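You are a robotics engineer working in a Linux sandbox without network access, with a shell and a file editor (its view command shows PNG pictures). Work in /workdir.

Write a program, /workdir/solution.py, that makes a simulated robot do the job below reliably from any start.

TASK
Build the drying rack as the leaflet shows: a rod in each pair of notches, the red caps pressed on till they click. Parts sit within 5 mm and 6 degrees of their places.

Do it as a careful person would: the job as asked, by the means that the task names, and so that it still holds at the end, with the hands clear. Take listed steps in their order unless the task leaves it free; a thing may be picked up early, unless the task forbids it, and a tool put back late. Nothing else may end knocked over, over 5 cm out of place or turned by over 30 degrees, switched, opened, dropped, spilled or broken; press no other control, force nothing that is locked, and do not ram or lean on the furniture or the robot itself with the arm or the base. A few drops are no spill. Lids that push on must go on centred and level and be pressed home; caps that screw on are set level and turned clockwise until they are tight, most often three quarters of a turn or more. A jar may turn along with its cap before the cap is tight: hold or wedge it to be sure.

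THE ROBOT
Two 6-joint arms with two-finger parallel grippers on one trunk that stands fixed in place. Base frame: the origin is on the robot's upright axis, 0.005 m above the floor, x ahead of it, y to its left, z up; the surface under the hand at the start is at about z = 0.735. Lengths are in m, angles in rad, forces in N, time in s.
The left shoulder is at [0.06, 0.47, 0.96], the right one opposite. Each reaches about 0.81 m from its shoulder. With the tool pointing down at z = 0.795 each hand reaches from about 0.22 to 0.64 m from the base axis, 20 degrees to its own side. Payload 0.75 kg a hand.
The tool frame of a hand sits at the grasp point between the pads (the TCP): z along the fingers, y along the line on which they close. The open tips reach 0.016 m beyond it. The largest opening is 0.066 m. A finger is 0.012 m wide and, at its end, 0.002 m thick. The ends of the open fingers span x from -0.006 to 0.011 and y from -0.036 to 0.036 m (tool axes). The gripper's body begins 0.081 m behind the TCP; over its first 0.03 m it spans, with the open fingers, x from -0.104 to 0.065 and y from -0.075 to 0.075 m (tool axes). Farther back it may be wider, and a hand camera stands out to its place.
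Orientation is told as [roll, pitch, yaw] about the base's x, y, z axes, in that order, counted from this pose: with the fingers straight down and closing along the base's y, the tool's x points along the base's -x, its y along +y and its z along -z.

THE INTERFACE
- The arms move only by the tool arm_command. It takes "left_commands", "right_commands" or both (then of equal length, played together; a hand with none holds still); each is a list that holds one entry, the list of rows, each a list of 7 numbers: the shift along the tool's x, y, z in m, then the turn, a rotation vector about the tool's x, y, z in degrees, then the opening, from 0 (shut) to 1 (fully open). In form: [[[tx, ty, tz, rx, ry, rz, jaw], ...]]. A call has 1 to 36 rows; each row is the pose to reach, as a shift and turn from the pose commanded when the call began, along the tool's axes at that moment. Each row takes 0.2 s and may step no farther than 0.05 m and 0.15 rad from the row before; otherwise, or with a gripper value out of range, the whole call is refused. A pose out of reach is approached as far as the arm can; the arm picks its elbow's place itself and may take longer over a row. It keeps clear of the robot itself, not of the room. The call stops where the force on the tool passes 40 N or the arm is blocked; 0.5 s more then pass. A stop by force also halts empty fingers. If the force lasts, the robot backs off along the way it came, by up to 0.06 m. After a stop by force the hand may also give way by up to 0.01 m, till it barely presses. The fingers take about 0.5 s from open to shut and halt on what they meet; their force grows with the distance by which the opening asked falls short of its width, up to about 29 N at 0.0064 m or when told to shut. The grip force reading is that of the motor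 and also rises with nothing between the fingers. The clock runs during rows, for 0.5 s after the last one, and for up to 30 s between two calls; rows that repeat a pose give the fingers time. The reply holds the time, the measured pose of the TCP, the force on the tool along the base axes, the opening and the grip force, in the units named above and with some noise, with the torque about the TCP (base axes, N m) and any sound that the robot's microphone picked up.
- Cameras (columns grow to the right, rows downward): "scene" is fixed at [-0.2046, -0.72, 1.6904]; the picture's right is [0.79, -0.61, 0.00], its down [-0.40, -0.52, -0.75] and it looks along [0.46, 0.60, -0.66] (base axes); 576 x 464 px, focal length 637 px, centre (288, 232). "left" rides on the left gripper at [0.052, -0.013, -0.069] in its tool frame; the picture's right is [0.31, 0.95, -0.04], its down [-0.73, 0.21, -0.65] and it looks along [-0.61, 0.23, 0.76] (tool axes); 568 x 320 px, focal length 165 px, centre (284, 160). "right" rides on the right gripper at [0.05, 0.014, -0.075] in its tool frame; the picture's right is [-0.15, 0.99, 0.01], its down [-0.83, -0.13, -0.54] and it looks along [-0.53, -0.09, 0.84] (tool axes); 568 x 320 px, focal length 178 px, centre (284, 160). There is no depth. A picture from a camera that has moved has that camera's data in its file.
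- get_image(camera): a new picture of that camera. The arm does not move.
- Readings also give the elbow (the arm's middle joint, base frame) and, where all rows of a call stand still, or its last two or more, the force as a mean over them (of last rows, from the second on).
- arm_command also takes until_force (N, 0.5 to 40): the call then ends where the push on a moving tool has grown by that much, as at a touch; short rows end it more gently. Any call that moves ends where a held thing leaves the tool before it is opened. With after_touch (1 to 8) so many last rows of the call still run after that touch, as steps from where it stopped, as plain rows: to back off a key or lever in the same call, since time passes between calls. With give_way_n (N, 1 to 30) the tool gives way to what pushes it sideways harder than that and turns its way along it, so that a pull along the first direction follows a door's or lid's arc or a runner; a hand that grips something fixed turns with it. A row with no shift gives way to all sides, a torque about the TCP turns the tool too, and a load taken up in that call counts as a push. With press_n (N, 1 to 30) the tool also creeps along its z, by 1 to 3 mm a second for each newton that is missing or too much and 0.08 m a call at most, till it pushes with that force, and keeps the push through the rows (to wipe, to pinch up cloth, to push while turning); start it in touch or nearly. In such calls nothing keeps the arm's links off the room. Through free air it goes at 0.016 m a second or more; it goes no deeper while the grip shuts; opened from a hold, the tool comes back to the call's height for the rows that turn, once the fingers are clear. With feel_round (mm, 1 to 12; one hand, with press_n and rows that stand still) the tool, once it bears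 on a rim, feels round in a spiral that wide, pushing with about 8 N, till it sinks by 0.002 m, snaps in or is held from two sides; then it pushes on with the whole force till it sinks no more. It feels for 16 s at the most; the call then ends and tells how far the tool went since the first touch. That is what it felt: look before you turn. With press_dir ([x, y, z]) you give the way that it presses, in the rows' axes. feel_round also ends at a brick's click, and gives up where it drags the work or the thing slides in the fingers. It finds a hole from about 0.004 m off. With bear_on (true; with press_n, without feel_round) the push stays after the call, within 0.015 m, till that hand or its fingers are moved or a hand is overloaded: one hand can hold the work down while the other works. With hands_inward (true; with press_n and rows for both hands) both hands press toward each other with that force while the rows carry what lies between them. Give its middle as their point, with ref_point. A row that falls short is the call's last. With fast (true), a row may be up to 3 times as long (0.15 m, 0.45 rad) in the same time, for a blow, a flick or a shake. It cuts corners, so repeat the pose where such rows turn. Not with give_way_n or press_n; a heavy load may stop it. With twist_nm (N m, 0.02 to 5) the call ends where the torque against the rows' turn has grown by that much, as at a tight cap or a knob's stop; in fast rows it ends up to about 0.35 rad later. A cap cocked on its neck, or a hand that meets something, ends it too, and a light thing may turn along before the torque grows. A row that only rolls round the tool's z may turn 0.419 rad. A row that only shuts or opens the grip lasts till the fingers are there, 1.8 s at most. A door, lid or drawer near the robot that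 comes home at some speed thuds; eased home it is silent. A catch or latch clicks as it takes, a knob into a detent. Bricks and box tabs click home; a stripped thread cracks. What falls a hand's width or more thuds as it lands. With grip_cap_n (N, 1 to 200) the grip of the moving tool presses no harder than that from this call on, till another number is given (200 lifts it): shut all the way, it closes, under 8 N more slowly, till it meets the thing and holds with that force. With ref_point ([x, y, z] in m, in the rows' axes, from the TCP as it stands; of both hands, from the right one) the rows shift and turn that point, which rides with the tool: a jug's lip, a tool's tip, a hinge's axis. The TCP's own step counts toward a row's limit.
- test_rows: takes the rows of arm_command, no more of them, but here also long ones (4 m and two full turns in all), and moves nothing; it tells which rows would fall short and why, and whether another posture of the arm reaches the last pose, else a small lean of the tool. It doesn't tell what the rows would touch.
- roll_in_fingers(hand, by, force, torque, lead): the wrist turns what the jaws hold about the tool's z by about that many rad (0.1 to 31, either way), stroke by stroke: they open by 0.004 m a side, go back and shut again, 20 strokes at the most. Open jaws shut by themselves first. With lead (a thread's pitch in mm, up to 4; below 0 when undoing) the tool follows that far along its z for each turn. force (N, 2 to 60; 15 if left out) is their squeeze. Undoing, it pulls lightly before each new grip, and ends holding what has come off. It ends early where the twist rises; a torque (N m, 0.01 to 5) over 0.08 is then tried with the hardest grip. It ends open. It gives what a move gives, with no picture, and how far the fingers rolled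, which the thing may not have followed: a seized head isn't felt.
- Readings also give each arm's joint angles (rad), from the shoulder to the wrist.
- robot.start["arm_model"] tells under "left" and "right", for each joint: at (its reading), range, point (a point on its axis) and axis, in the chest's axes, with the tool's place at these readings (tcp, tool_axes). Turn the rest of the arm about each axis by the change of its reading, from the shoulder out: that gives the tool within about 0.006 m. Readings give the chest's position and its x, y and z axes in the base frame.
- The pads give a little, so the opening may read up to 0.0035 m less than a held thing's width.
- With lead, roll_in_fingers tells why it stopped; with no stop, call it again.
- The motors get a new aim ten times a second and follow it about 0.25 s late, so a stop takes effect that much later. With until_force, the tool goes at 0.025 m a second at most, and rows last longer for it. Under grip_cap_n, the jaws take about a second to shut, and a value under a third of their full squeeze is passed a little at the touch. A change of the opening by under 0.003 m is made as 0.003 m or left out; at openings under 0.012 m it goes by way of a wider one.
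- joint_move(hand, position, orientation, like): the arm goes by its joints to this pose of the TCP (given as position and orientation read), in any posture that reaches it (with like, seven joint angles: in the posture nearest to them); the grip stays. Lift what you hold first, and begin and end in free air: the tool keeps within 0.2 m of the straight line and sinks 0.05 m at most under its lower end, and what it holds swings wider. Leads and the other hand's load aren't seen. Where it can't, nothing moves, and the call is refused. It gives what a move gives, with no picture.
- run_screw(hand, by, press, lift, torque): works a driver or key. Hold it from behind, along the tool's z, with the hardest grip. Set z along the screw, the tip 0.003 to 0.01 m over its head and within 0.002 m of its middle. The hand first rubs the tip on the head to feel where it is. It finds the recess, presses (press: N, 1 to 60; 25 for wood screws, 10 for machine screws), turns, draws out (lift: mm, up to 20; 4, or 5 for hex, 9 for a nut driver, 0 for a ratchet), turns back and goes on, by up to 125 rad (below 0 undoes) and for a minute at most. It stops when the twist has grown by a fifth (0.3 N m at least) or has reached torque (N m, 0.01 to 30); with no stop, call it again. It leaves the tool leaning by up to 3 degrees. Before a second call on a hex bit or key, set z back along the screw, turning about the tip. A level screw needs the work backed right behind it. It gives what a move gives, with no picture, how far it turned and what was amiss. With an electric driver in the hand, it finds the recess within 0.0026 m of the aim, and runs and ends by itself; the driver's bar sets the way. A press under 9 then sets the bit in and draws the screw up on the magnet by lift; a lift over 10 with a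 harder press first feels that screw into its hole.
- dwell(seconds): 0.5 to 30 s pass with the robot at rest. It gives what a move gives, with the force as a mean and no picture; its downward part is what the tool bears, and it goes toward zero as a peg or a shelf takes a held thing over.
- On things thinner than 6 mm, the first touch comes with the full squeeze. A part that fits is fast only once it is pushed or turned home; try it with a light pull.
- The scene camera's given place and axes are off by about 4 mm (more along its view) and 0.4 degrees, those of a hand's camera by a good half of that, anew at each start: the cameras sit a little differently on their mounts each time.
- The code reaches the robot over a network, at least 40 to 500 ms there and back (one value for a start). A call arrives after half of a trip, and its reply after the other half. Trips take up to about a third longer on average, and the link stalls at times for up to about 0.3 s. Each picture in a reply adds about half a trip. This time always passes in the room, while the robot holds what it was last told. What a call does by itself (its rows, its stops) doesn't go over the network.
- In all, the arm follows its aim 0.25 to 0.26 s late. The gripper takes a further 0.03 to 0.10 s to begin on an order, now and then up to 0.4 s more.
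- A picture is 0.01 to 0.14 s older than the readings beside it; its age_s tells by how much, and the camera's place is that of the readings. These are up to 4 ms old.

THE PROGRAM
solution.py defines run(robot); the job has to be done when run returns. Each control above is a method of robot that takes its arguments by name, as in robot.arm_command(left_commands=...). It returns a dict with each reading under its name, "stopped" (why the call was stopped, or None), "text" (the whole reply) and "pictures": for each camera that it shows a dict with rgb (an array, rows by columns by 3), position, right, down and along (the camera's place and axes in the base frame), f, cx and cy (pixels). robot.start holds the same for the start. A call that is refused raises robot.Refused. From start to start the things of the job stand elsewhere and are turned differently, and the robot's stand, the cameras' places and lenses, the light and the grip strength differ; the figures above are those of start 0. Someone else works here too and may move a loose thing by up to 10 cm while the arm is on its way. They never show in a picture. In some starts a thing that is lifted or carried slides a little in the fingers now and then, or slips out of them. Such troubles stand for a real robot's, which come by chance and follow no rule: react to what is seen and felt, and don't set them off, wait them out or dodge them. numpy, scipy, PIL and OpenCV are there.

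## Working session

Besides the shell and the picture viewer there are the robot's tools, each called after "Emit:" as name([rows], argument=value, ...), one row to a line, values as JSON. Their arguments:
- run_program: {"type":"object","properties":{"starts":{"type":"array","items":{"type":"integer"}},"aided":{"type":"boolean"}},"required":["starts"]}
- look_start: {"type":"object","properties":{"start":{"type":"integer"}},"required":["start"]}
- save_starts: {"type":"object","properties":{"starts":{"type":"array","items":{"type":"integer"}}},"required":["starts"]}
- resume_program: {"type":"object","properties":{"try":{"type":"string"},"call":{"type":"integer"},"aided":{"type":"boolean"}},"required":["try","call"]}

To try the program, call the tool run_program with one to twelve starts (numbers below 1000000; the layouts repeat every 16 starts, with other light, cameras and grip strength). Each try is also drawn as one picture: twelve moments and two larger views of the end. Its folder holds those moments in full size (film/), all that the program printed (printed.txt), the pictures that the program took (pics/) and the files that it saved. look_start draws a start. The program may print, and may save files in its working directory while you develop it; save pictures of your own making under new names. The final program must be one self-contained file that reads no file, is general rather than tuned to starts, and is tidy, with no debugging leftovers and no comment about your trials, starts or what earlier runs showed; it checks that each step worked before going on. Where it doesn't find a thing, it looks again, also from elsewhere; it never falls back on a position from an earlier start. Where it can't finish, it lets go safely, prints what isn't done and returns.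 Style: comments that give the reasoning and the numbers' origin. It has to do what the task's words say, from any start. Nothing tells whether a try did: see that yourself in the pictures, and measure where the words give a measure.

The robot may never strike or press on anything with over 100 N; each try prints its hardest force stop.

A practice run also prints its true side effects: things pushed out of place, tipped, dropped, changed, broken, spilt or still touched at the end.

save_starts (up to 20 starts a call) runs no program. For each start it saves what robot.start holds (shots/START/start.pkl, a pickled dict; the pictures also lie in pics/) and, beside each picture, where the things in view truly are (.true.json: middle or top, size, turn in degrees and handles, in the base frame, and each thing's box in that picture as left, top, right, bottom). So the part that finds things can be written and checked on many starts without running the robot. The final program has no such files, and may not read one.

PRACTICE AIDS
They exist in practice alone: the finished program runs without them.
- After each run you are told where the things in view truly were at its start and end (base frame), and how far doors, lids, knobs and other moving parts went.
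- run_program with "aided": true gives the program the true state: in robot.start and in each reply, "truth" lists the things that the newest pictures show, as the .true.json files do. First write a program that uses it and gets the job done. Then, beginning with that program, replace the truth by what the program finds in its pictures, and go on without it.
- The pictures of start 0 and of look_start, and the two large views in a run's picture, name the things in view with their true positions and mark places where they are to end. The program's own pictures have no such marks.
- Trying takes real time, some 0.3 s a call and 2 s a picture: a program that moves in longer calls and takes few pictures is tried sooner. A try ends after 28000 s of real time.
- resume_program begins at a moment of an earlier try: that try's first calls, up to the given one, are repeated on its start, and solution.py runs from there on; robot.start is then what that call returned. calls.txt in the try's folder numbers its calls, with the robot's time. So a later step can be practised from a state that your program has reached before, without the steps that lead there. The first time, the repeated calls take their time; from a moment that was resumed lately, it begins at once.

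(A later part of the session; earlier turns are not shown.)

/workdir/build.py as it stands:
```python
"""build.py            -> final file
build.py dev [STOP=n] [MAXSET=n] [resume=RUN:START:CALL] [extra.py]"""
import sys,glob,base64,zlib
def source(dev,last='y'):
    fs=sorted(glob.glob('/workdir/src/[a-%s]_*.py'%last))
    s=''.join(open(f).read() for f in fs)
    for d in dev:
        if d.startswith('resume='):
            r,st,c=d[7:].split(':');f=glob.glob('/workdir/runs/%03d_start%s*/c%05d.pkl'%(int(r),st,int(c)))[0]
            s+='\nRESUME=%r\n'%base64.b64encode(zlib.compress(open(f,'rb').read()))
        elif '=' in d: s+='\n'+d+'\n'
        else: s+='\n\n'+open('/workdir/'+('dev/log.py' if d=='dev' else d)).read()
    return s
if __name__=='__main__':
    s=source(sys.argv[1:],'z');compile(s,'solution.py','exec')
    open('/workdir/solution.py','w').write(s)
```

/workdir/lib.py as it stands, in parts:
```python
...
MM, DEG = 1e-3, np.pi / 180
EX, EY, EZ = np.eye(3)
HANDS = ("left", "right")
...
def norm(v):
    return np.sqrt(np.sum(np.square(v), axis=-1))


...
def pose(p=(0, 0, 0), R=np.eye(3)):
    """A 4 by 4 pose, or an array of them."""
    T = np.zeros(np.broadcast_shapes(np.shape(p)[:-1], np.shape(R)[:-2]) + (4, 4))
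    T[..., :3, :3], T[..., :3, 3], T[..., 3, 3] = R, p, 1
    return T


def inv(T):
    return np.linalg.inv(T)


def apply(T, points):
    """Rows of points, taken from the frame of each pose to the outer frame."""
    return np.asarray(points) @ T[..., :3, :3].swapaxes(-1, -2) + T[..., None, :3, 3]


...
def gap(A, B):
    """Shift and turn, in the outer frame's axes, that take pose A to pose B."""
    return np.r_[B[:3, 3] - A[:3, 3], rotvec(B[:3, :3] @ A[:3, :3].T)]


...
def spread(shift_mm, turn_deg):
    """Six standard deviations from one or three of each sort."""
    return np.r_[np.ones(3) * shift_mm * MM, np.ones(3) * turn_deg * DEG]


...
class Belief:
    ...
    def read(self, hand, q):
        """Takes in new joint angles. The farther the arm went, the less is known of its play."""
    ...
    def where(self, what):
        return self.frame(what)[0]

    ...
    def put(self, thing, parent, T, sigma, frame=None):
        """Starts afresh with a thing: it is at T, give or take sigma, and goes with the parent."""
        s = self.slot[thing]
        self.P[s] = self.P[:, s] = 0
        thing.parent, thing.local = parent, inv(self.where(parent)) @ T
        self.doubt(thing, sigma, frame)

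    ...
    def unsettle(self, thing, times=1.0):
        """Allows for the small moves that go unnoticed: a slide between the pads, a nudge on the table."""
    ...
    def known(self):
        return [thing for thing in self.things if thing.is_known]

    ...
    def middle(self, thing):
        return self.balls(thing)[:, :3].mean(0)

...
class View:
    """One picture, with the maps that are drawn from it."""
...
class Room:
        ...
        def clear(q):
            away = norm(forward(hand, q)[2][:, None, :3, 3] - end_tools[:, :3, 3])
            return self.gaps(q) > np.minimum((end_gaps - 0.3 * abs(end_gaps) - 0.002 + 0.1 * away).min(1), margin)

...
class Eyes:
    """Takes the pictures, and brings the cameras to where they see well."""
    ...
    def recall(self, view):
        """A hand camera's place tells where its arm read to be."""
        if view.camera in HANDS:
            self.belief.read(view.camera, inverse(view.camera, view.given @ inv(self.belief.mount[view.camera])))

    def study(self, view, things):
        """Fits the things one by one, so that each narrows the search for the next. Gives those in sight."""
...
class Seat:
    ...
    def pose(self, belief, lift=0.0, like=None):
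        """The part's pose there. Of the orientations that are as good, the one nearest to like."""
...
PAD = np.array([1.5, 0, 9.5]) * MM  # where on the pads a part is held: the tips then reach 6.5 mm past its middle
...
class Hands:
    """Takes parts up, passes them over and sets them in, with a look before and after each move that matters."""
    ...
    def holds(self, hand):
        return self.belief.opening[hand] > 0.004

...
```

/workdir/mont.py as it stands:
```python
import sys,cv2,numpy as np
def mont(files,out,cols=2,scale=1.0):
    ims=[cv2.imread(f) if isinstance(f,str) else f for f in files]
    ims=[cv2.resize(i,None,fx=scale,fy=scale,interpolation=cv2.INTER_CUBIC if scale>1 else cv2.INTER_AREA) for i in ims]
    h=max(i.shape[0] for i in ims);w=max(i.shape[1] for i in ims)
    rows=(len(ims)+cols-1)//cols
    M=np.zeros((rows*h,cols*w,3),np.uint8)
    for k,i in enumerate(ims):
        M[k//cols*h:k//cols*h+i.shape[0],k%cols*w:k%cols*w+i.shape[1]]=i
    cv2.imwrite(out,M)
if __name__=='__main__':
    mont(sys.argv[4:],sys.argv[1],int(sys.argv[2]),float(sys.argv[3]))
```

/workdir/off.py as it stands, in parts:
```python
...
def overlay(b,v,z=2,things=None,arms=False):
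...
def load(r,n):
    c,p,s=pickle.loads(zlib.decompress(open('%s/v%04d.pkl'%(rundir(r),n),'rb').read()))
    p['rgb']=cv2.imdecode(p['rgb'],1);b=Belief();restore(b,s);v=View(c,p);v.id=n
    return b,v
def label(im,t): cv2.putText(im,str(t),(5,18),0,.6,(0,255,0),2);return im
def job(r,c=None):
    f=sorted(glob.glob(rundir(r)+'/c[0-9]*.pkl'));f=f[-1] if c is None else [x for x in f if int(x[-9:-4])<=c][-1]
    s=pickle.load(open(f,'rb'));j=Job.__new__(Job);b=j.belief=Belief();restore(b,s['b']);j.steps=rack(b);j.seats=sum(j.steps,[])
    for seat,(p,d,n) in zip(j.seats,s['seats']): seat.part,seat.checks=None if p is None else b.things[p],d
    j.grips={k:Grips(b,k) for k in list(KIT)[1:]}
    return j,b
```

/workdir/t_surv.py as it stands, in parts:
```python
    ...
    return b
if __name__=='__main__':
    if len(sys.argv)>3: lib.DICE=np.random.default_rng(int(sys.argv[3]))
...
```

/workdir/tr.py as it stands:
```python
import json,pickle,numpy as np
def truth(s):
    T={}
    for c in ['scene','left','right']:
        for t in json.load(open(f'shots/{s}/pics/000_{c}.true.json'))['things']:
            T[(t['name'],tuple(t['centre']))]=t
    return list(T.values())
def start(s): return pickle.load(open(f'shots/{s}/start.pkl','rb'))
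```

View /workdir/tmp/b.png

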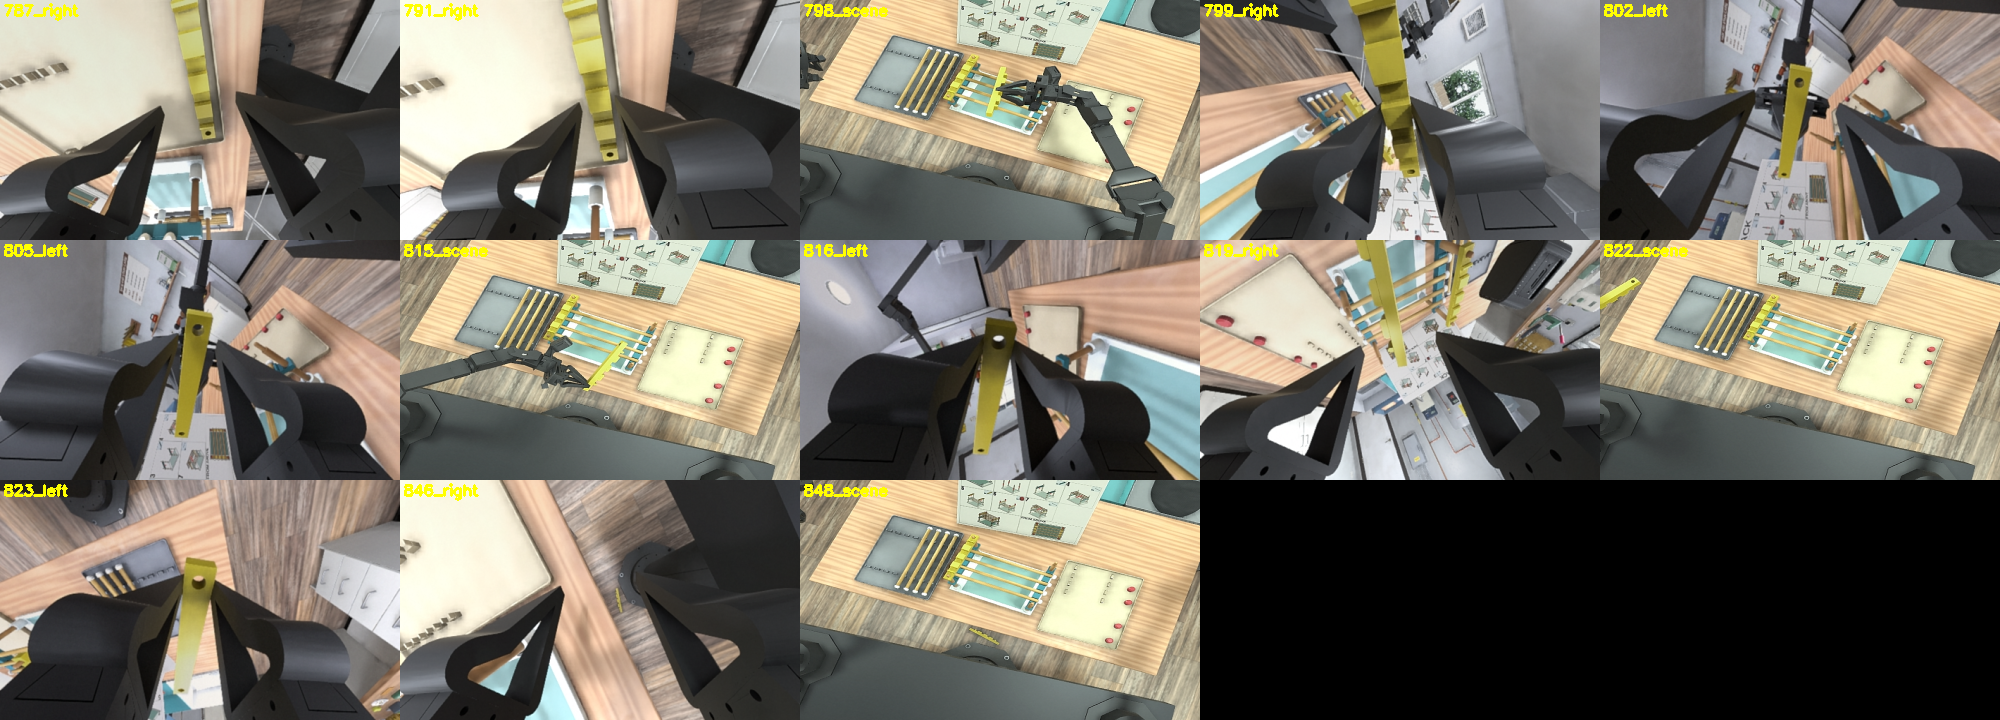

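View /workdir/tmp/a.png

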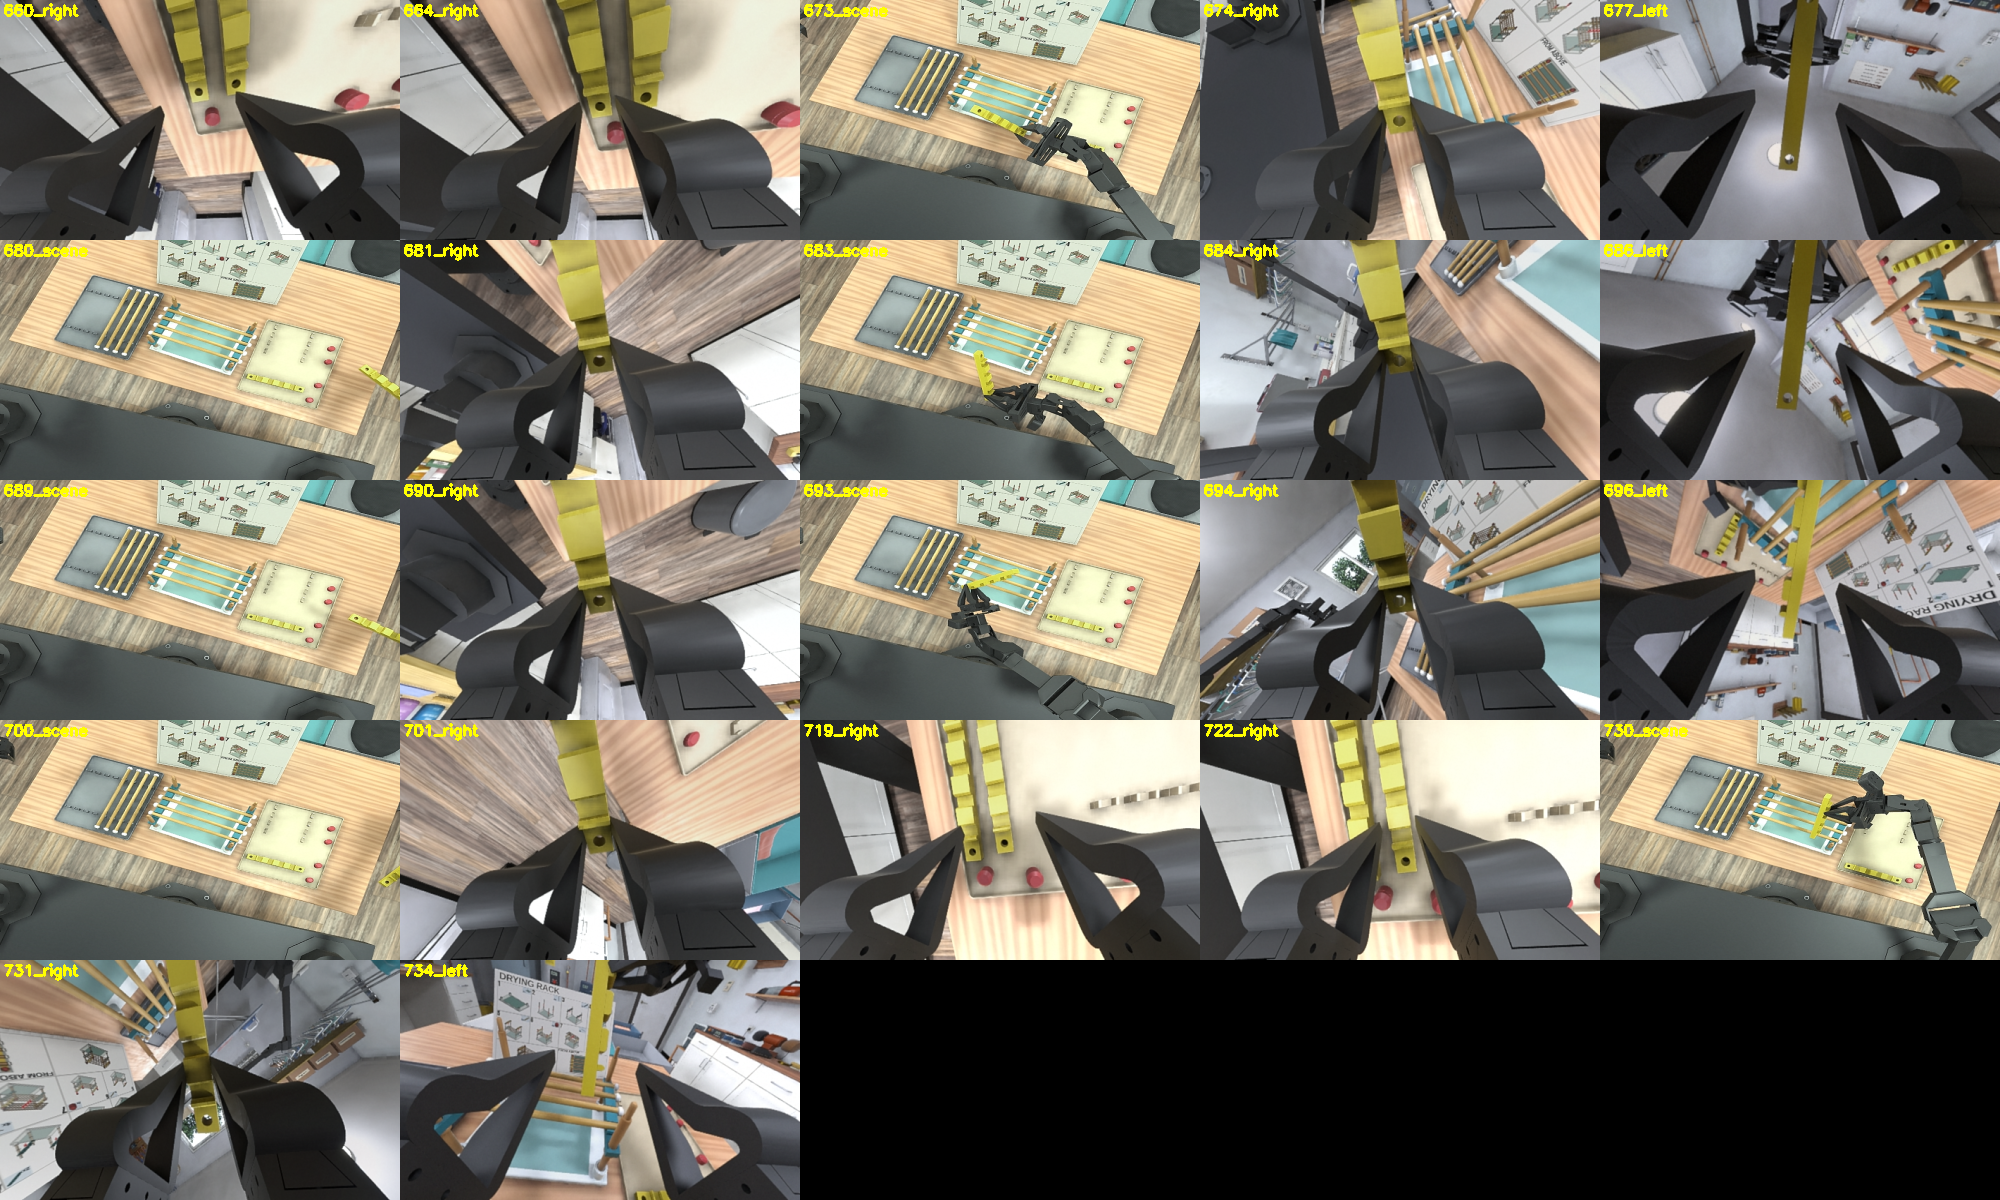

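```bash
cd /workdir && sed -n '/def unsettle/,/^    def [a-t]/p' src/d_belief.py; sed -n '/def put/,/^    def [b-oq-z]/p' src/d_belief.py; sed -n '/def berth/,/^$/p' src/d_belief.py; sed -n '/^class Fitter/,/^def /p' src/e_vision.py; cat dev/log.py; cat lg; head -5 ov.py; python build.py dev
```

```text
    def unsettle(self, thing, times=1.0):
        """Allows for the small moves that go unnoticed: a slide between the pads, a nudge on the table."""
        if thing.parent in HANDS:
            self.doubt(thing, times * spread((3, 0.3, 2), (0.3, 3, 0.3)), self.where(thing.parent))
        elif thing is self.base:
            self.doubt(thing, times * spread((2, 2, 0), (0, 0, 0.5)))
        else:
            self.doubt(thing, times * spread((1.5, 1.5, 1), 0.8))

    def loosen(self, hand):
    def put(self, thing, parent, T, sigma, frame=None):
        """Starts afresh with a thing: it is at T, give or take sigma, and goes with the parent."""
        s = self.slot[thing]
        self.P[s] = self.P[:, s] = 0
        thing.parent, thing.local = parent, inv(self.where(parent)) @ T
        self.doubt(thing, sigma, frame)

    def doubt(self, thing, sigma, frame=None):
    def berth(self, thing, T=None):
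        """A level frame at the middle of a lying part, with x along it."""
        T = self.where(thing) if T is None else T
        return pose(self.balls(thing, T)[:, :3].mean(0), axes_along(EZ, T[:3, 2 * thing.shape.is_round] + 1e-3 * EX))

class Fitter:
    """Lays a thing's edges onto one picture, starting from where it is believed to be.

    The unknowns are its pose (6) and size, a shift of the picture (2) and a swelling of round flanks.
    The last three, and a little of the others, stand for what shading and blur do to all edges alike.
    """

    SLACK = np.r_[spread(0.12, 0.04), 0.002, 0.15, 0.15, 0.5]

    def __init__(self, belief, view, thing):
        self.belief, self.view, self.thing = belief, view, thing
        self.T, G = belief.relative(view.camera, thing)
        self.G = np.pad(G, ((0, 3), (0, 0)))
        self.S = self.G @ belief.P @ self.G.T + np.diag(self.SLACK ** 2)
        self.u = np.zeros(10)

    def model(self):
        T, size = self.T @ nudge(self.u[:6]), self.belief.scale * np.exp(self.u[6])
        return T, size, inv(T)[:3, 3] / size

    def choose_visible(self):
        belief, shape = self.belief, self.thing.shape
        T, size, eye = self.model()
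        points = shape.outline(eye)[0]
        framed = self.view.shows(apply(T, points * size))
        if framed.sum() < 8:
            return False
        facing = ~hidden(placed(shape.solids, pose(), 1, -0.2 * MM), eye, points)
        seen = np.flatnonzero(framed & facing)
        # What stands in front has moved by its share of the correction found so far.
        kept, belief.x = belief.x, belief.x + belief.P @ self.G.T @ np.linalg.solve(self.S, self.u)
        C = belief.camera(self.view.camera)[0]
        rays = apply(C @ T, points[seen] * size) - C[:3, 3]
        lost = hidden(belief.screens(self.view.camera, [self.thing]), C[:3, 3], C[:3, 3] + rays)
        # An outline doesn't show against a part of the same paint.
        alike = [other for other in belief.known() if other is not self.thing and other.shape.paint == shape.paint]
        lost |= hidden(belief.solids(alike), C[:3, 3], C[:3, 3] + 4 * rays)
        belief.x, self.seen = kept, seen[~lost]
        self.paints, self.telling = shape.paints[self.seen], shape.telling[self.seen]
        self.share = self.telling.sum() / max(1, shape.telling[facing].sum())
        return len(self.seen) >= 8

    def samples(self):
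        """Pixels, normals and lengths of the visible edge samples, and how the pixels go with the unknowns."""
        T, size, eye = self.model()
        points, outward = (a[self.seen] for a in self.thing.shape.outline(eye))
        points, steps = points * size, self.thing.shape.edges[self.seen, 3:6] * size
        ahead = apply(T, points)
        depth = ahead[:, 2, None, None]
        D = self.view.f / depth * (T[:2, :3] - ahead[:, :2, None] / depth * T[2, :3])
        step, swell = (D @ steps[..., None])[..., 0], unit((D @ outward[..., None])[..., 0])
        J = np.concatenate([D, np.cross(points[:, None], D), D @ points[..., None],
                            np.tile(np.eye(2), (len(D), 1, 1)), swell[..., None]], -1)
        uv = self.view.project(ahead) + J[..., 7:] @ self.u[7:]
        return uv, unit(step[:, ::-1] * (-1, 1)), norm(step), J

    def search(self):
        """Breeds guesses against ever sharper edge maps, where the doubt is more than a pixel."""
        uv, normal, length, J = self.samples()
        weight = length.clip(0, 4) * self.telling
        pick = DICE.choice(len(uv), 200, p=weight / weight.sum())
        root = np.linalg.cholesky(self.S)
        uv, J, layer = uv[pick], J[pick] @ root, np.rint(heading(normal[pick].T) * 8 / np.pi).astype(int) % 8
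        doubt = np.sqrt(np.square(J).sum((1, 2)).mean())
        if doubt < 1.3:
            return
        guesses = DICE.normal(size=(2500, 10)) * np.linspace(0, 2.6, 2500)[:, None] ** 0.5
        for blur in [b for b in (4, 4, 2, 2, 1, 1) if b < 0.5 * doubt or b == 1]:
            x, y = self.view.pixels(uv + np.tensordot(guesses, J, (1, 2)))
            paint = 0.3 + 0.7 * self.view.near_paint[self.paints[pick], y, x]
            score = (self.view.ridges(blur)[layer, y, x] * paint).mean(1) - 0.002 * norm(guesses) ** 2
            best = guesses[np.argsort(-score)[:40]]
            a, b, c = best[DICE.integers(40, size=(3, 1000))]
            guesses = a + 0.6 * DICE.random((1000, 1)) * (b - c) + DICE.normal(size=a.shape) * 0.5 * blur / doubt
            guesses[:40] = best
        self.u = root @ best[0]

    def run(self):
        """The fit, or None if the thing isn't in sight. Of its edges, share are in sight and support there."""
        if not self.choose_visible():
            return None
        self.search()
        if self.u.any() and not self.choose_visible():
            return None
        for reach in (4, 4, 3, 3, 2, 2, 2):
            uv, normal, length, J = self.samples()
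            J = np.einsum("ni,nij->nj", normal, J)
            offset, worth = self.view.edges_near(uv, normal, reach, self.paints)
            weight = (length / 3).clip(0, 1) * worth / (1 + (4 * offset / reach) ** 2) ** 1.5
            weight *= 1 / 0.45 ** 2 / (1 + weight.sum() / 100)  # 0.45 px each, and neighbours err together
            information, pull = J.T @ (weight[:, None] * J), J.T @ (weight * (offset + J @ self.u))
            self.u = self.S @ np.linalg.solve(np.eye(10) + information @ self.S, pull)
        there, length = worth * np.exp(-offset ** 4), length.clip(1e-3, 5)
        support = np.average(there, weights=length * self.telling)
        weakest = min(np.average(there, weights=length * (self.telling == sort)) for sort in set(self.telling))
        surprise = self.u @ np.linalg.solve(self.S, self.u)
        return Fit(support - 0.003 * max(0, surprise - 12), weakest, length.sum(), self.share,
                   self.belief.where(self.thing) @ nudge(self.u[:6]), (self.G, self.S, information, pull))


def bars(belief, view, kind, count):
import pickle as _pk, time as _tm, copy as _cp, sys as _sys
np.set_printoptions(precision=2, suppress=True, linewidth=200)
class _D: pass
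D = _D(); D.n = 0; D.calls = []; D.t = 0; D.f = open('log.txt', 'w'); D.t0 = _tm.time(); D.c = 0
def L(*a):
    print('[%4d %5.0f]' % (D.c, D.t), *a, file=D.f, flush=True)
def state(b):
    ix = {t: i for i, t in enumerate(b.things)}
    return dict(x=b.x.copy(), P=b.P.copy(), reading=dict(b.reading), opening=dict(b.opening), mount=dict(b.mount), leaflet=b.leaflet,
                things=[(ix.get(t.parent, t.parent), t.local, {k: v for k, v in vars(t).items() if k not in ('parent', 'local')}) for t in b.things],
                extra={k: v for k, v in vars(b).items() if k in ('trays',)})
def restore(b, s):
    b.x, b.P, b.leaflet = s['x'].copy(), s['P'].copy(), s['leaflet']
    b.reading, b.opening, b.mount = dict(s['reading']), dict(s['opening']), dict(s['mount'])
    vars(b).update(s.get('extra', {}))
    for h in HANDS: b.limbs[h] = limbs(b.mount[h][:3, 3])
    for t, (p, l, e) in zip(b.things, s['things']):
        t.parent, t.local = b.things[p] if isinstance(p, int) else p, l
        vars(t).update(e)
class Spy:
    def __init__(s, r): s.r = r; s.start = r.start; s.Refused = r.Refused
    def __getattr__(s, name):
        def f(**k):
            r = getattr(s.r, name)(**k); D.c += 1
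            if name == 'get_image':
                p = r['pictures'][k['camera']]; D.pic = {a: p[a] for a in p.keys()}
            elif 't' in r:
                D.t = r['t']
                if r['stopped'] or 'reach' in r['text'] or any(w in r['text'] for w in ('sound', 'click', 'thud', 'hear', 'microph')) or 'press_n' in k or 'short' in r['text']:
                    L('TEXT', name, ' | '.join(l for l in r['text'].split('\n') if not l.startswith(('left_', 'right_', 'chest', 't:')))[:500])
            return r
        return f
_snap = Eyes.snap
def snap(self, camera):
    v = _snap(self, camera); D.n += 1; v.id = D.n
    p = dict(D.pic); p['rgb'] = cv2.imencode('.png', np.array(p['rgb']))[1]
    import zlib
    open('v%04d.pkl' % D.n, 'wb').write(zlib.compress(_pk.dumps((camera, p, state(self.belief))), 1))
    return v
Eyes.snap = snap
_study = Eyes.study
def study(self, view, things):
    b = self.belief
    before = {t: b.relative(view.camera, t)[0] for t in things}
    fits = _study(self, view, things)
    o = ''
    for t, f in fits.items():
        g = gap(before[t], b.relative(view.camera, t)[0])
        o += ' %s%d %.2f/%d(%.1f,%.1f)' % (t.kind[:4], b.things.index(t), f.support, f.length, norm(g[:3]) / MM, norm(g[3:]) / DEG)
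    L('  see v%d %s' % (getattr(view, 'id', 0), view.camera), o)
    return fits
Eyes.study = study
_send = Arms.send
def send(self, hand, poses, **o):
    try: _send(self, hand, poses, **o)
    finally:
        r = self.reply
        D.calls.append((hand, _sys._getframe(2).f_code.co_name, len(poses), inverse(hand, poses[-1]), self.belief.reading[hand].copy(), self.trim[hand].copy(), list(r[hand + '_wrist_force']) + list(r[hand + '_moment']), D.t, D.c, r[hand + '_opening']))
Arms.send = send
def finish():
    _pk.dump(D.calls, open('calls.pkl', 'wb')); print('calls', D.c, 't', D.t, 'wall %.0f' % (_tm.time() - D.t0), 'cpu %.0f' % _tm.process_time(), 'pics', D.n, 'MB', __import__('resource').getrusage(0).ru_maxrss // 1000)
def wrap_(cls, name, before=None, after=None):
    f = getattr(cls, name)
    def g(self, *a, **k):
        if before: before(self, *a, **k)
        try: r = f(self, *a, **k)
        except Setback as e:
            if not hasattr(e, 'logged'): e.logged = 1; L('SETBACK in', name, e.args[0])
            raise
        if after: after(r, self, *a, **k)
        return r
    setattr(cls, name, g)
def nm(b, t): return '%s%d' % (t.kind[:4], b.things.index(t))
def descr(H): return 'at%s z%s x%s' % ((apply(H, [PAD])[0] / MM).round().astype(int), H[:3, 2].round(1), H[:3, 0].round(1))
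def f1(v): return '[' + ' '.join('%.1f' % x for x in np.ravel(v)) + ']'
def _stepped(r, s, hand, T, push=None):
    L('    step', hand[0], 'z%.1f' % ((s.belief.where(hand)[2, 3] - s.belief.table) / MM), 'off', f1(gap(s.belief.where(hand), T) / spread(1, 1)), '' if push is None else 'push %.1f' % push, 'F', f1(s.reply[hand + '_wrist_force']), 'o%.1f' % (s.belief.opening[hand] / MM))
wrap_(Arms, 'step', None, _stepped)
wrap_(Arms, 'travel', None, lambda r, s, hand, T: L('   travel', hand[0], _sys._getframe(2).f_code.co_name, f1(T[:3, 3] * 100), 'q', f1(s.belief.reading[hand]), 'off %.1f' % (norm(gap(s.belief.where(hand), T)[:3]) / MM)))
wrap_(Hands, 'take', lambda s, hand, part, grips, hold: L(' TAKE', hand, nm(s.belief, part), descr(hold), 'toolz', f1((s.belief.where(part) @ hold)[:3, 2])),
      lambda r, s, hand, part, grips, hold: L('  took o%.1f' % (s.belief.opening[hand] / MM), 'grip', s.arms.reply[hand + '_grip_force']))
wrap_(Hands, 'fit', lambda s, part, grips, seat, like: L(' FIT', part.parent, nm(s.belief, part)))
wrap_(Hands, 'press', lambda s, part, seat, hand, touch: L(' PRESS', hand, descr(touch)))
def _measured(r, s, part, seat, *a):
    b = s.belief; h, aside, turn = seat.misfit(b, part)
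    L('  measured', nm(b, part), 'h', f1(h / MM), 'aside %.1f turn %.1f' % (aside / MM, turn / DEG), 'sd', f1([np.sqrt(np.diag(b.uncertainty(part, m, p))) / MM for m, p in zip(seat.bearers, seat.points(b, seat.ledges[0]))]), descr(inv(part.local)) if part.parent in HANDS else '')
wrap_(Hands, 'measure', None, _measured)
wrap_(Eyes, 'seek', None, lambda r, s, kinds, n: L(' SEEK', n, 'missing', [t.kind for t in s.belief.on(None)]))
_find = find
def find(b, view, kind, least):
    m = b.missing(kind); t = _tm.process_time(); r = _find(b, view, kind, least)
    if m: L('  find v%d' % getattr(view, 'id', 0), kind, ' '.join('%s%s z%s' % (nm(b, x), f1(b.middle(x) * 100), f1(b.where(x)[:3, 2])) for x in m if x.parent), 'left', f1([merit(f) for f in r[:3]]), '%.1fs' % (_tm.process_time() - t))
    return r
def _fill(j, seat):
    b = j.belief; ix = {t: i for i, t in enumerate(b.things)}; a = j.arms
    L('SEAT' if not seat.checks else 'recheck', j.seats.index(seat), seat.kind, f1(seat.pose(b)[:3, 3] * 100), 'base', f1(b.where(b.base)[:3, 3] / MM), '%.1f' % (heading(b.where(b.base)[:3, 0]) / DEG), 'scale %.4f' % b.scale)
    _pk.dump(dict(b=state(b), seats=[(ix.get(s.part), s.checks, s.setbacks) for s in j.seats], arms=(a.aim, a.jaws, a.trim, a.astray), clicks=a.clicks, c=D.c, n=D.n), open('c%05d.pkl' % D.c, 'wb'))
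    if sum(s.checks > 0 for s in j.seats) >= STOP or sum(s.setbacks for s in j.seats) > MAXSET: raise StopIteration
wrap_(Job, 'fill', _fill)
wrap_(Job, 'take_stock', lambda j, s: L('STOCK'))
wrap_(Job, 'survey')
wrap_(Hands, 'lay_down', lambda s, part, g: L(' LAYDOWN', nm(s.belief, part)))
wrap_(Job, 'forget', lambda j, t: L(' FORGET', nm(j.belief, t)))
STOP, MAXSET, RESUME = 99, 99, None
def run(robot):
    import traceback, base64, zlib
    robot = Spy(robot); j = Job(robot)
    if RESUME:
        s = _pk.loads(zlib.decompress(base64.b64decode(RESUME))); b = j.belief; restore(b, s['b']); a = j.arms
        a.aim, a.jaws, a.trim, a.astray = s['arms']; a.clicks = s.get('clicks', 0); D.c += s['c']; D.n = s['n']; a.take_in(robot.start)
        for seat, (p, d, n) in zip(j.seats, s['seats']): seat.part, seat.checks, seat.setbacks = None if p is None else b.things[p], d, 0
        j.grips = {kind: Grips(b, kind) for kind in list(KIT)[1:]}
    try:
        try: j.work()
        except StopIteration: pass
        L('LEAVE'); j.leave()
    except Exception: L(traceback.format_exc()); print(traceback.format_exc()[-700:])
    print('done', sum(s.checks > 0 for s in j.seats)); finish()
wrap_(Eyes, 'inspect', None, lambda r, s, cap: L('  INSPECTED', nm(s.belief, cap), 'z', f1(s.belief.where(cap)[:3, 2]), 'rims', None if cap.rims is None else f1([norm((p - s.belief.middle(cap))[:, :2]).min() / MM for p in cap.rims.reshape(-1, 17, 3)])))
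#!/bin/bash
# lg RUN START from to [pattern to drop]
awk -v a=$3 -v b=$4 '{c=substr($0,2,4)+0} c>=a&&c<=b' $(printf 'runs/%03d_start%s/log.txt' $1 $2) | grep -vE "${5:-XXXX}" | sed 's/^\[ *\([0-9]*\) *[0-9]*\] */\1 /; s/ at\[.*x\[[^]]*\]$//; s/-0\.0\b/0/g; s/\b0\.0\b/0/g; s/\b0\././g; s/\(left\|right\) joints allow[^|]*|\?//' | cut -c1-170
"""ov.py RUN:START cols zoom ids... : overlays of belief before each picture (suffix f: after a fit)"""
from off import *
ims=[]
for a in sys.argv[4:]:
    b,v=load(sys.argv[1],int(a.rstrip('fr')))
```

Emit:
run_program(starts=[188])

```text
start 188: the program ran to its end; ended at 2184 s after 1434 calls; force stops 0; side effects: none; picture: runs/030_start188/film.png
truly, at the start (base frame, m): drying rack base middle [0.524, 0.003, 0.765], turned -98.0 degrees; wooden rack post middle [0.649, -0.287, 0.762], turned 177.0 degrees; wooden rack post middle [0.611, -0.285, 0.762], turned 177.0 degrees; wooden rack post middle [0.574, -0.283, 0.762], turned 177.0 degrees; wooden rack post middle [0.536, -0.281, 0.762], turned 177.0 degrees; teal notched rail middle [0.494, -0.276, 0.758], turned 177.0 degrees; teal notched rail middle [0.453, -0.274, 0.758], turned 0.0 degrees; wooden drying rod middle [0.56, 0.441, 0.761], turned 86.0 degrees; wooden drying rod middle [0.558, 0.409, 0.761], turned -94.0 degrees; wooden drying rod middle [0.556, 0.377, 0.761], turned -94.0 degrees; wooden drying rod middle [0.553, 0.346, 0.761], turned -94.0 degrees; yellow notched rail middle [0.371, -0.269, 0.758], turned -5.0 degrees; yellow notched rail middle [0.412, -0.272, 0.758], turned 177.0 degrees; wooden drying rod middle [0.551, 0.314, 0.761], turned -94.0 degrees; wooden drying rod middle [0.549, 0.282, 0.761], turned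 -94.0 degrees; wooden drying rod middle [0.546, 0.25, 0.761], turned -94.0 degrees
truly, at the end (base frame, m): drying rack base middle [0.524, 0.003, 0.765], turned -98.0 degrees; wooden rack post middle [0.426, -0.108, 0.857], turned 94.0 degrees; wooden rack post middle [0.461, 0.138, 0.857], turned 63.0 degrees; wooden rack post middle [0.587, -0.132, 0.857], turned 68.0 degrees; teal notched rail middle [0.507, -0.12, 0.86], turned 82.0 degrees; teal notched rail middle [0.542, 0.126, 0.86], turned 82.0 degrees; wooden drying rod middle [0.578, -0.005, 0.869], turned -8.0 degrees; wooden drying rod middle [0.542, 0.0, 0.869], turned -8.0 degrees; wooden drying rod middle [0.506, 0.006, 0.869], turned 172.0 degrees; wooden drying rod middle [0.472, 0.012, 0.869], turned 172.0 degrees; yellow notched rail middle [0.542, 0.126, 0.94], turned 82.0 degrees; yellow notched rail middle [0.507, -0.12, 0.94], turned 82.0 degrees; wooden drying rod middle [0.578, -0.004, 0.949], turned 172.0 degrees; wooden drying rod middle [0.542, 0.003, 0.949], turned 172.0 degrees; wooden drying rod middle [0.507, 0.005, 0.949], turned -8.0 degrees; wooden drying rod middle [0.472, 0.012, 0.949], turned -8.0 degrees
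Setback: the cap doesn't go in
Setback: the cap doesn't go in
The rack is built, and all caps have clicked.
done 20
calls 1434 t 2182.7 wall 2947 cpu 272 pics 445 MB 517
```

```bash
cd /workdir && cp tmp/final_029.py solution.py && sed -n '12,60p' off.py; cat runs/029_start188/pics/677_left.json; grep -n "SEAT\|SETBACK" runs/030_start188/log.txt | cut -c1-70 | sed -n '10,22p'
```

```text
    b.mount['scene']=V['scene'].given
    for h in HANDS:
        T=rd(S,h);b.mount[h]=inv(T)@V[h].given;b.read(h,inverse(h,T));b.opening[h]=S[h+'_opening'];b.limbs[h]=limbs(b.mount[h][:3,3])
    return b,V
def overlay(b,v,z=2,things=None,arms=False):
    im=cv2.resize(v.rgb[:,:,::-1],None,fx=z,fy=z,interpolation=cv2.INTER_CUBIC)
    for t in things or b.known():
        f=Fitter(b,v,t)
        if f.choose_visible():
            for u in (f.samples()[0]+.5)*z-.5: cv2.circle(im,(int(round(u[0])),int(round(u[1]))),1 if z>3 else 0,(255,0,200),-1)
    if arms:
        C=b.camera(v.camera)[0]
        for h in HANDS:
            L=[shifted(T,b[h,'stand']) for T in forward(h,b.posture(h))]
            for l in b.limbs[h]:
                if h==v.camera and not l.finger: continue
                P=apply(inv(C)@l.frame(L,b.opening[h]),l.skin);P=P[P[:,2]>.005]
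                if len(P)>2: cv2.polylines(im,[cv2.convexHull(((v.project(P)+.5)*z).astype(np.int32))],True,(0,255,0))
    return im
import zlib
_src=open('/workdir/dev/log.py').read();exec(_src[_src.index('def state'):_src.index('class Spy')])
def rundir(r):
    if '/' in str(r): return r
    a=str(r).split(':');return sorted(glob.glob('/workdir/runs/%s_start%s'%(('%03d'%int(a[0]),a[1]) if len(a)>1 else ('*',a[0]))))[-1]
def load(r,n):
    c,p,s=pickle.loads(zlib.decompress(open('%s/v%04d.pkl'%(rundir(r),n),'rb').read()))
    p['rgb']=cv2.imdecode(p['rgb'],1);b=Belief();restore(b,s);v=View(c,p);v.id=n
    return b,v
def label(im,t): cv2.putText(im,str(t),(5,18),0,.6,(0,255,0),2);return im
def job(r,c=None):
    f=sorted(glob.glob(rundir(r)+'/c[0-9]*.pkl'));f=f[-1] if c is None else [x for x in f if int(x[-9:-4])<=c][-1]
    s=pickle.load(open(f,'rb'));j=Job.__new__(Job);b=j.belief=Belief();restore(b,s['b']);j.steps=rack(b);j.seats=sum(j.steps,[])
    for seat,(p,d,n) in zip(j.seats,s['seats']): seat.part,seat.checks=None if p is None else b.things[p],d
    j.grips={k:Grips(b,k) for k in list(KIT)[1:]}
    return j,b
{"position": [0.4259, 0.106, 0.9996], "right": [0.9935, -0.0881, -0.0729], "down": [0.1143, 0.7538, 0.6471], "along": [-0.0021, -0.6512, 0.7589], "f": 177.9, "cx": 284.0, "cy": 160.0, "age_s": 0.041}633:[ 562   919] SEAT 9 rod [46.7 1.8 86.8] base [519.5 11.0 741.2] 82
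699:[ 616   990] SEAT 11 yellow rail [53.6 13.5 92.8] base [519.8 11.1
764:[ 679  1094] SEAT 10 yellow rail [50.4 -11.2 92.8] base [519.6 11.
826:[ 735  1172] SEAT 14 cap [61.8 12.4 94.1] base [519.7 11.3 741.3] 
919:[ 824  1310] SEAT 12 cap [58.4 -12.3 94.1] base [518.9 10.7 741.2]
979:[ 881  1398] SEAT 15 cap [45.6 14.5 94.2] base [519.7 10.7 741.2] 
1140:[1024  1580] SETBACK in fit the cap doesn't go in
1148:[1028  1593] SEAT 15 cap [45.8 13.8 94.2] base [519.3 10.4 740.9]
1280:[1146  1748] SETBACK in fit the cap doesn't go in
1288:[1150  1760] SEAT 15 cap [45.7 14.0 94.3] base [519.3 10.5 740.8]
1331:[1190  1829] SEAT 13 cap [42.2 -10.2 94.1] base [519.6 10.5 740.7
1389:[1241  1914] SEAT 16 rod [57.3 0.3 94.7] base [519.2 9.7 740.7] 8
1440:[1287  1972] SEAT 17 rod [53.8 0.9 94.7] base [519.7 10.4 740.7] 
```

```bash
cd /workdir && cat > t_188.py <<'EOF'
from off import *
import json
def view(n,run='029_start188'):
    f=glob.glob('runs/%s/pics/%03d_*.png'%(run,n))[0];c=f.split('_')[-1][:-4];p=json.load(open(f[:-4]+'.json'));p['rgb']=cv2.imread(f)[:,:,::-1].copy()
    return View(c,p)
def descr(H): return 'at%s z%s x%s'%((apply(H,[PAD])[0]/MM).round(1),H[:3,2].round(2),H[:3,0].round(2))
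def setup():
    j,b=job('30:188',616);e=Eyes.__new__(Eyes);e.belief=b;return j,b,e,j.grips['yellow rail']
def nominal(g,H):
    A=(g.twins@g.holds[:,None]).reshape(-1,4,4);d=[norm(gap(a,H)/spread(3,3)) for a in A];return A[np.argmin(d)],min(d)
if __name__=='__main__':
    j,b,e,g=setup();ims=[]
    rails=[t for t in b.known() if t.kind=='yellow rail']
    def see(n,t,un=0):
        v=view(n);e.recall(v)
        if un: b.unsettle(t,un)
        a=label(overlay(b,v,1,[t]),n);f=e.study(v,[t]).get(t)
        print(n,v.camera,f and (round(f.support,2),round(f.share,2),round(f.length)),descr(inv(t.local)) if t.parent in HANDS else '')
        ims.extend([cv2.resize(x,(568,320)) for x in (a,overlay(b,v,1,[t]))])
    b.read('left',np.array([.25,.5,1.1,0,1.54,0]))
    r=min(rails,key=lambda t:b.middle(t)[0]);b.opening['right']=.066;see(660,r,3);b.opening['right']=g.opening;see(664,r)
    H,d=nominal(g,inv(b.where(r))@b.where('right')@pose(Hands.NEAR*EZ));print(descr(H),d);ims.clear()
    b.put(r,'right',b.where('right')@inv(H),spread((1.5,.8,1.5),(.6,1.2,.6)),b.where('right'));b.opening['right']=g.width-.0015;b.opening['left']=.066
    e.recall(view(674));see(673,r,1);see(674,r);see(677,r,1)
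    b.read('left',np.array([.25,.5,1.1,0,1.54,0]));see(681,r,3)
    e.recall(view(684));see(683,r,1);see(684,r);see(686,r,1)
    b.read('left',np.array([.25,.5,1.1,0,1.54,0]));see(690,r,3)
    e.recall(view(694));see(693,r,1);see(694,r);see(696,r,1)
    ims=[ims[i] for i in (1,3,4,9,11,12,17,19,20)]
    cv2.imwrite('tmp/a.png',np.vstack([np.hstack(ims[i:i+3]) for i in range(0,9,3)]))
EOF
OMP_NUM_THREADS=1 python t_188.py
```

```text
660 right (np.float64(0.83), np.float64(0.5), 735) 
664 right (np.float64(0.84), np.float64(0.46), 727) 
at[-75.5   0.   10.4] z[ 0.  0. -1.] x[1. 0. 0.] 1.478458589374569
673 scene (np.float64(0.7), np.float64(0.85), 524) at[-73.8  -0.    8.8] z[ 0.05  0.   -1.  ] x[ 1.   -0.01  0.05]
674 right (np.float64(0.82), np.float64(0.35), 591) at[-75.2  -0.3   7. ] z[ 0.05  0.   -1.  ] x[ 1.   -0.    0.05]
677 left (np.float64(0.92), np.float64(0.78), 579) at[-77.3  -0.2   8.2] z[ 0.02  0.   -1.  ] x[ 1.   -0.    0.02]
681 right (np.float64(0.73), np.float64(0.34), 584) at[-76.   -0.4   5.6] z[ 0.04 -0.   -1.  ] x[ 1.   -0.    0.04]
683 scene (np.float64(0.72), np.float64(0.81), 458) at[-74.7  -0.4   6.1] z[ 0.06 -0.   -1.  ] x[ 1.   -0.    0.06]
684 right (np.float64(0.8), np.float64(0.36), 632) at[-75.1  -0.5   6.6] z[ 0.06 -0.   -1.  ] x[ 1.   -0.    0.06]
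686 left (np.float64(0.97), np.float64(0.78), 479) at[-77.1  -0.5   8.6] z[ 0.02 -0.   -1.  ] x[1.   0.   0.02]
690 right (np.float64(0.82), np.float64(0.35), 585) at[-75.2  -0.4   6.8] z[ 0.06 -0.   -1.  ] x[ 1.   -0.    0.06]
693 scene (np.float64(0.69), np.float64(0.81), 392) at[-75.3  -0.5   6.7] z[ 0.06 -0.01 -1.  ] x[ 1.   -0.    0.06]
694 right (np.float64(0.76), np.float64(0.36), 627) at[-75.1  -0.5   7. ] z[ 0.06 -0.01 -1.  ] x[1.   0.   0.06]
696 left (np.float64(0.8), np.float64(0.75), 738) at[-75.7  -0.5   8.6] z[ 0.06 -0.01 -1.  ] x[1.   0.   0.06]
```

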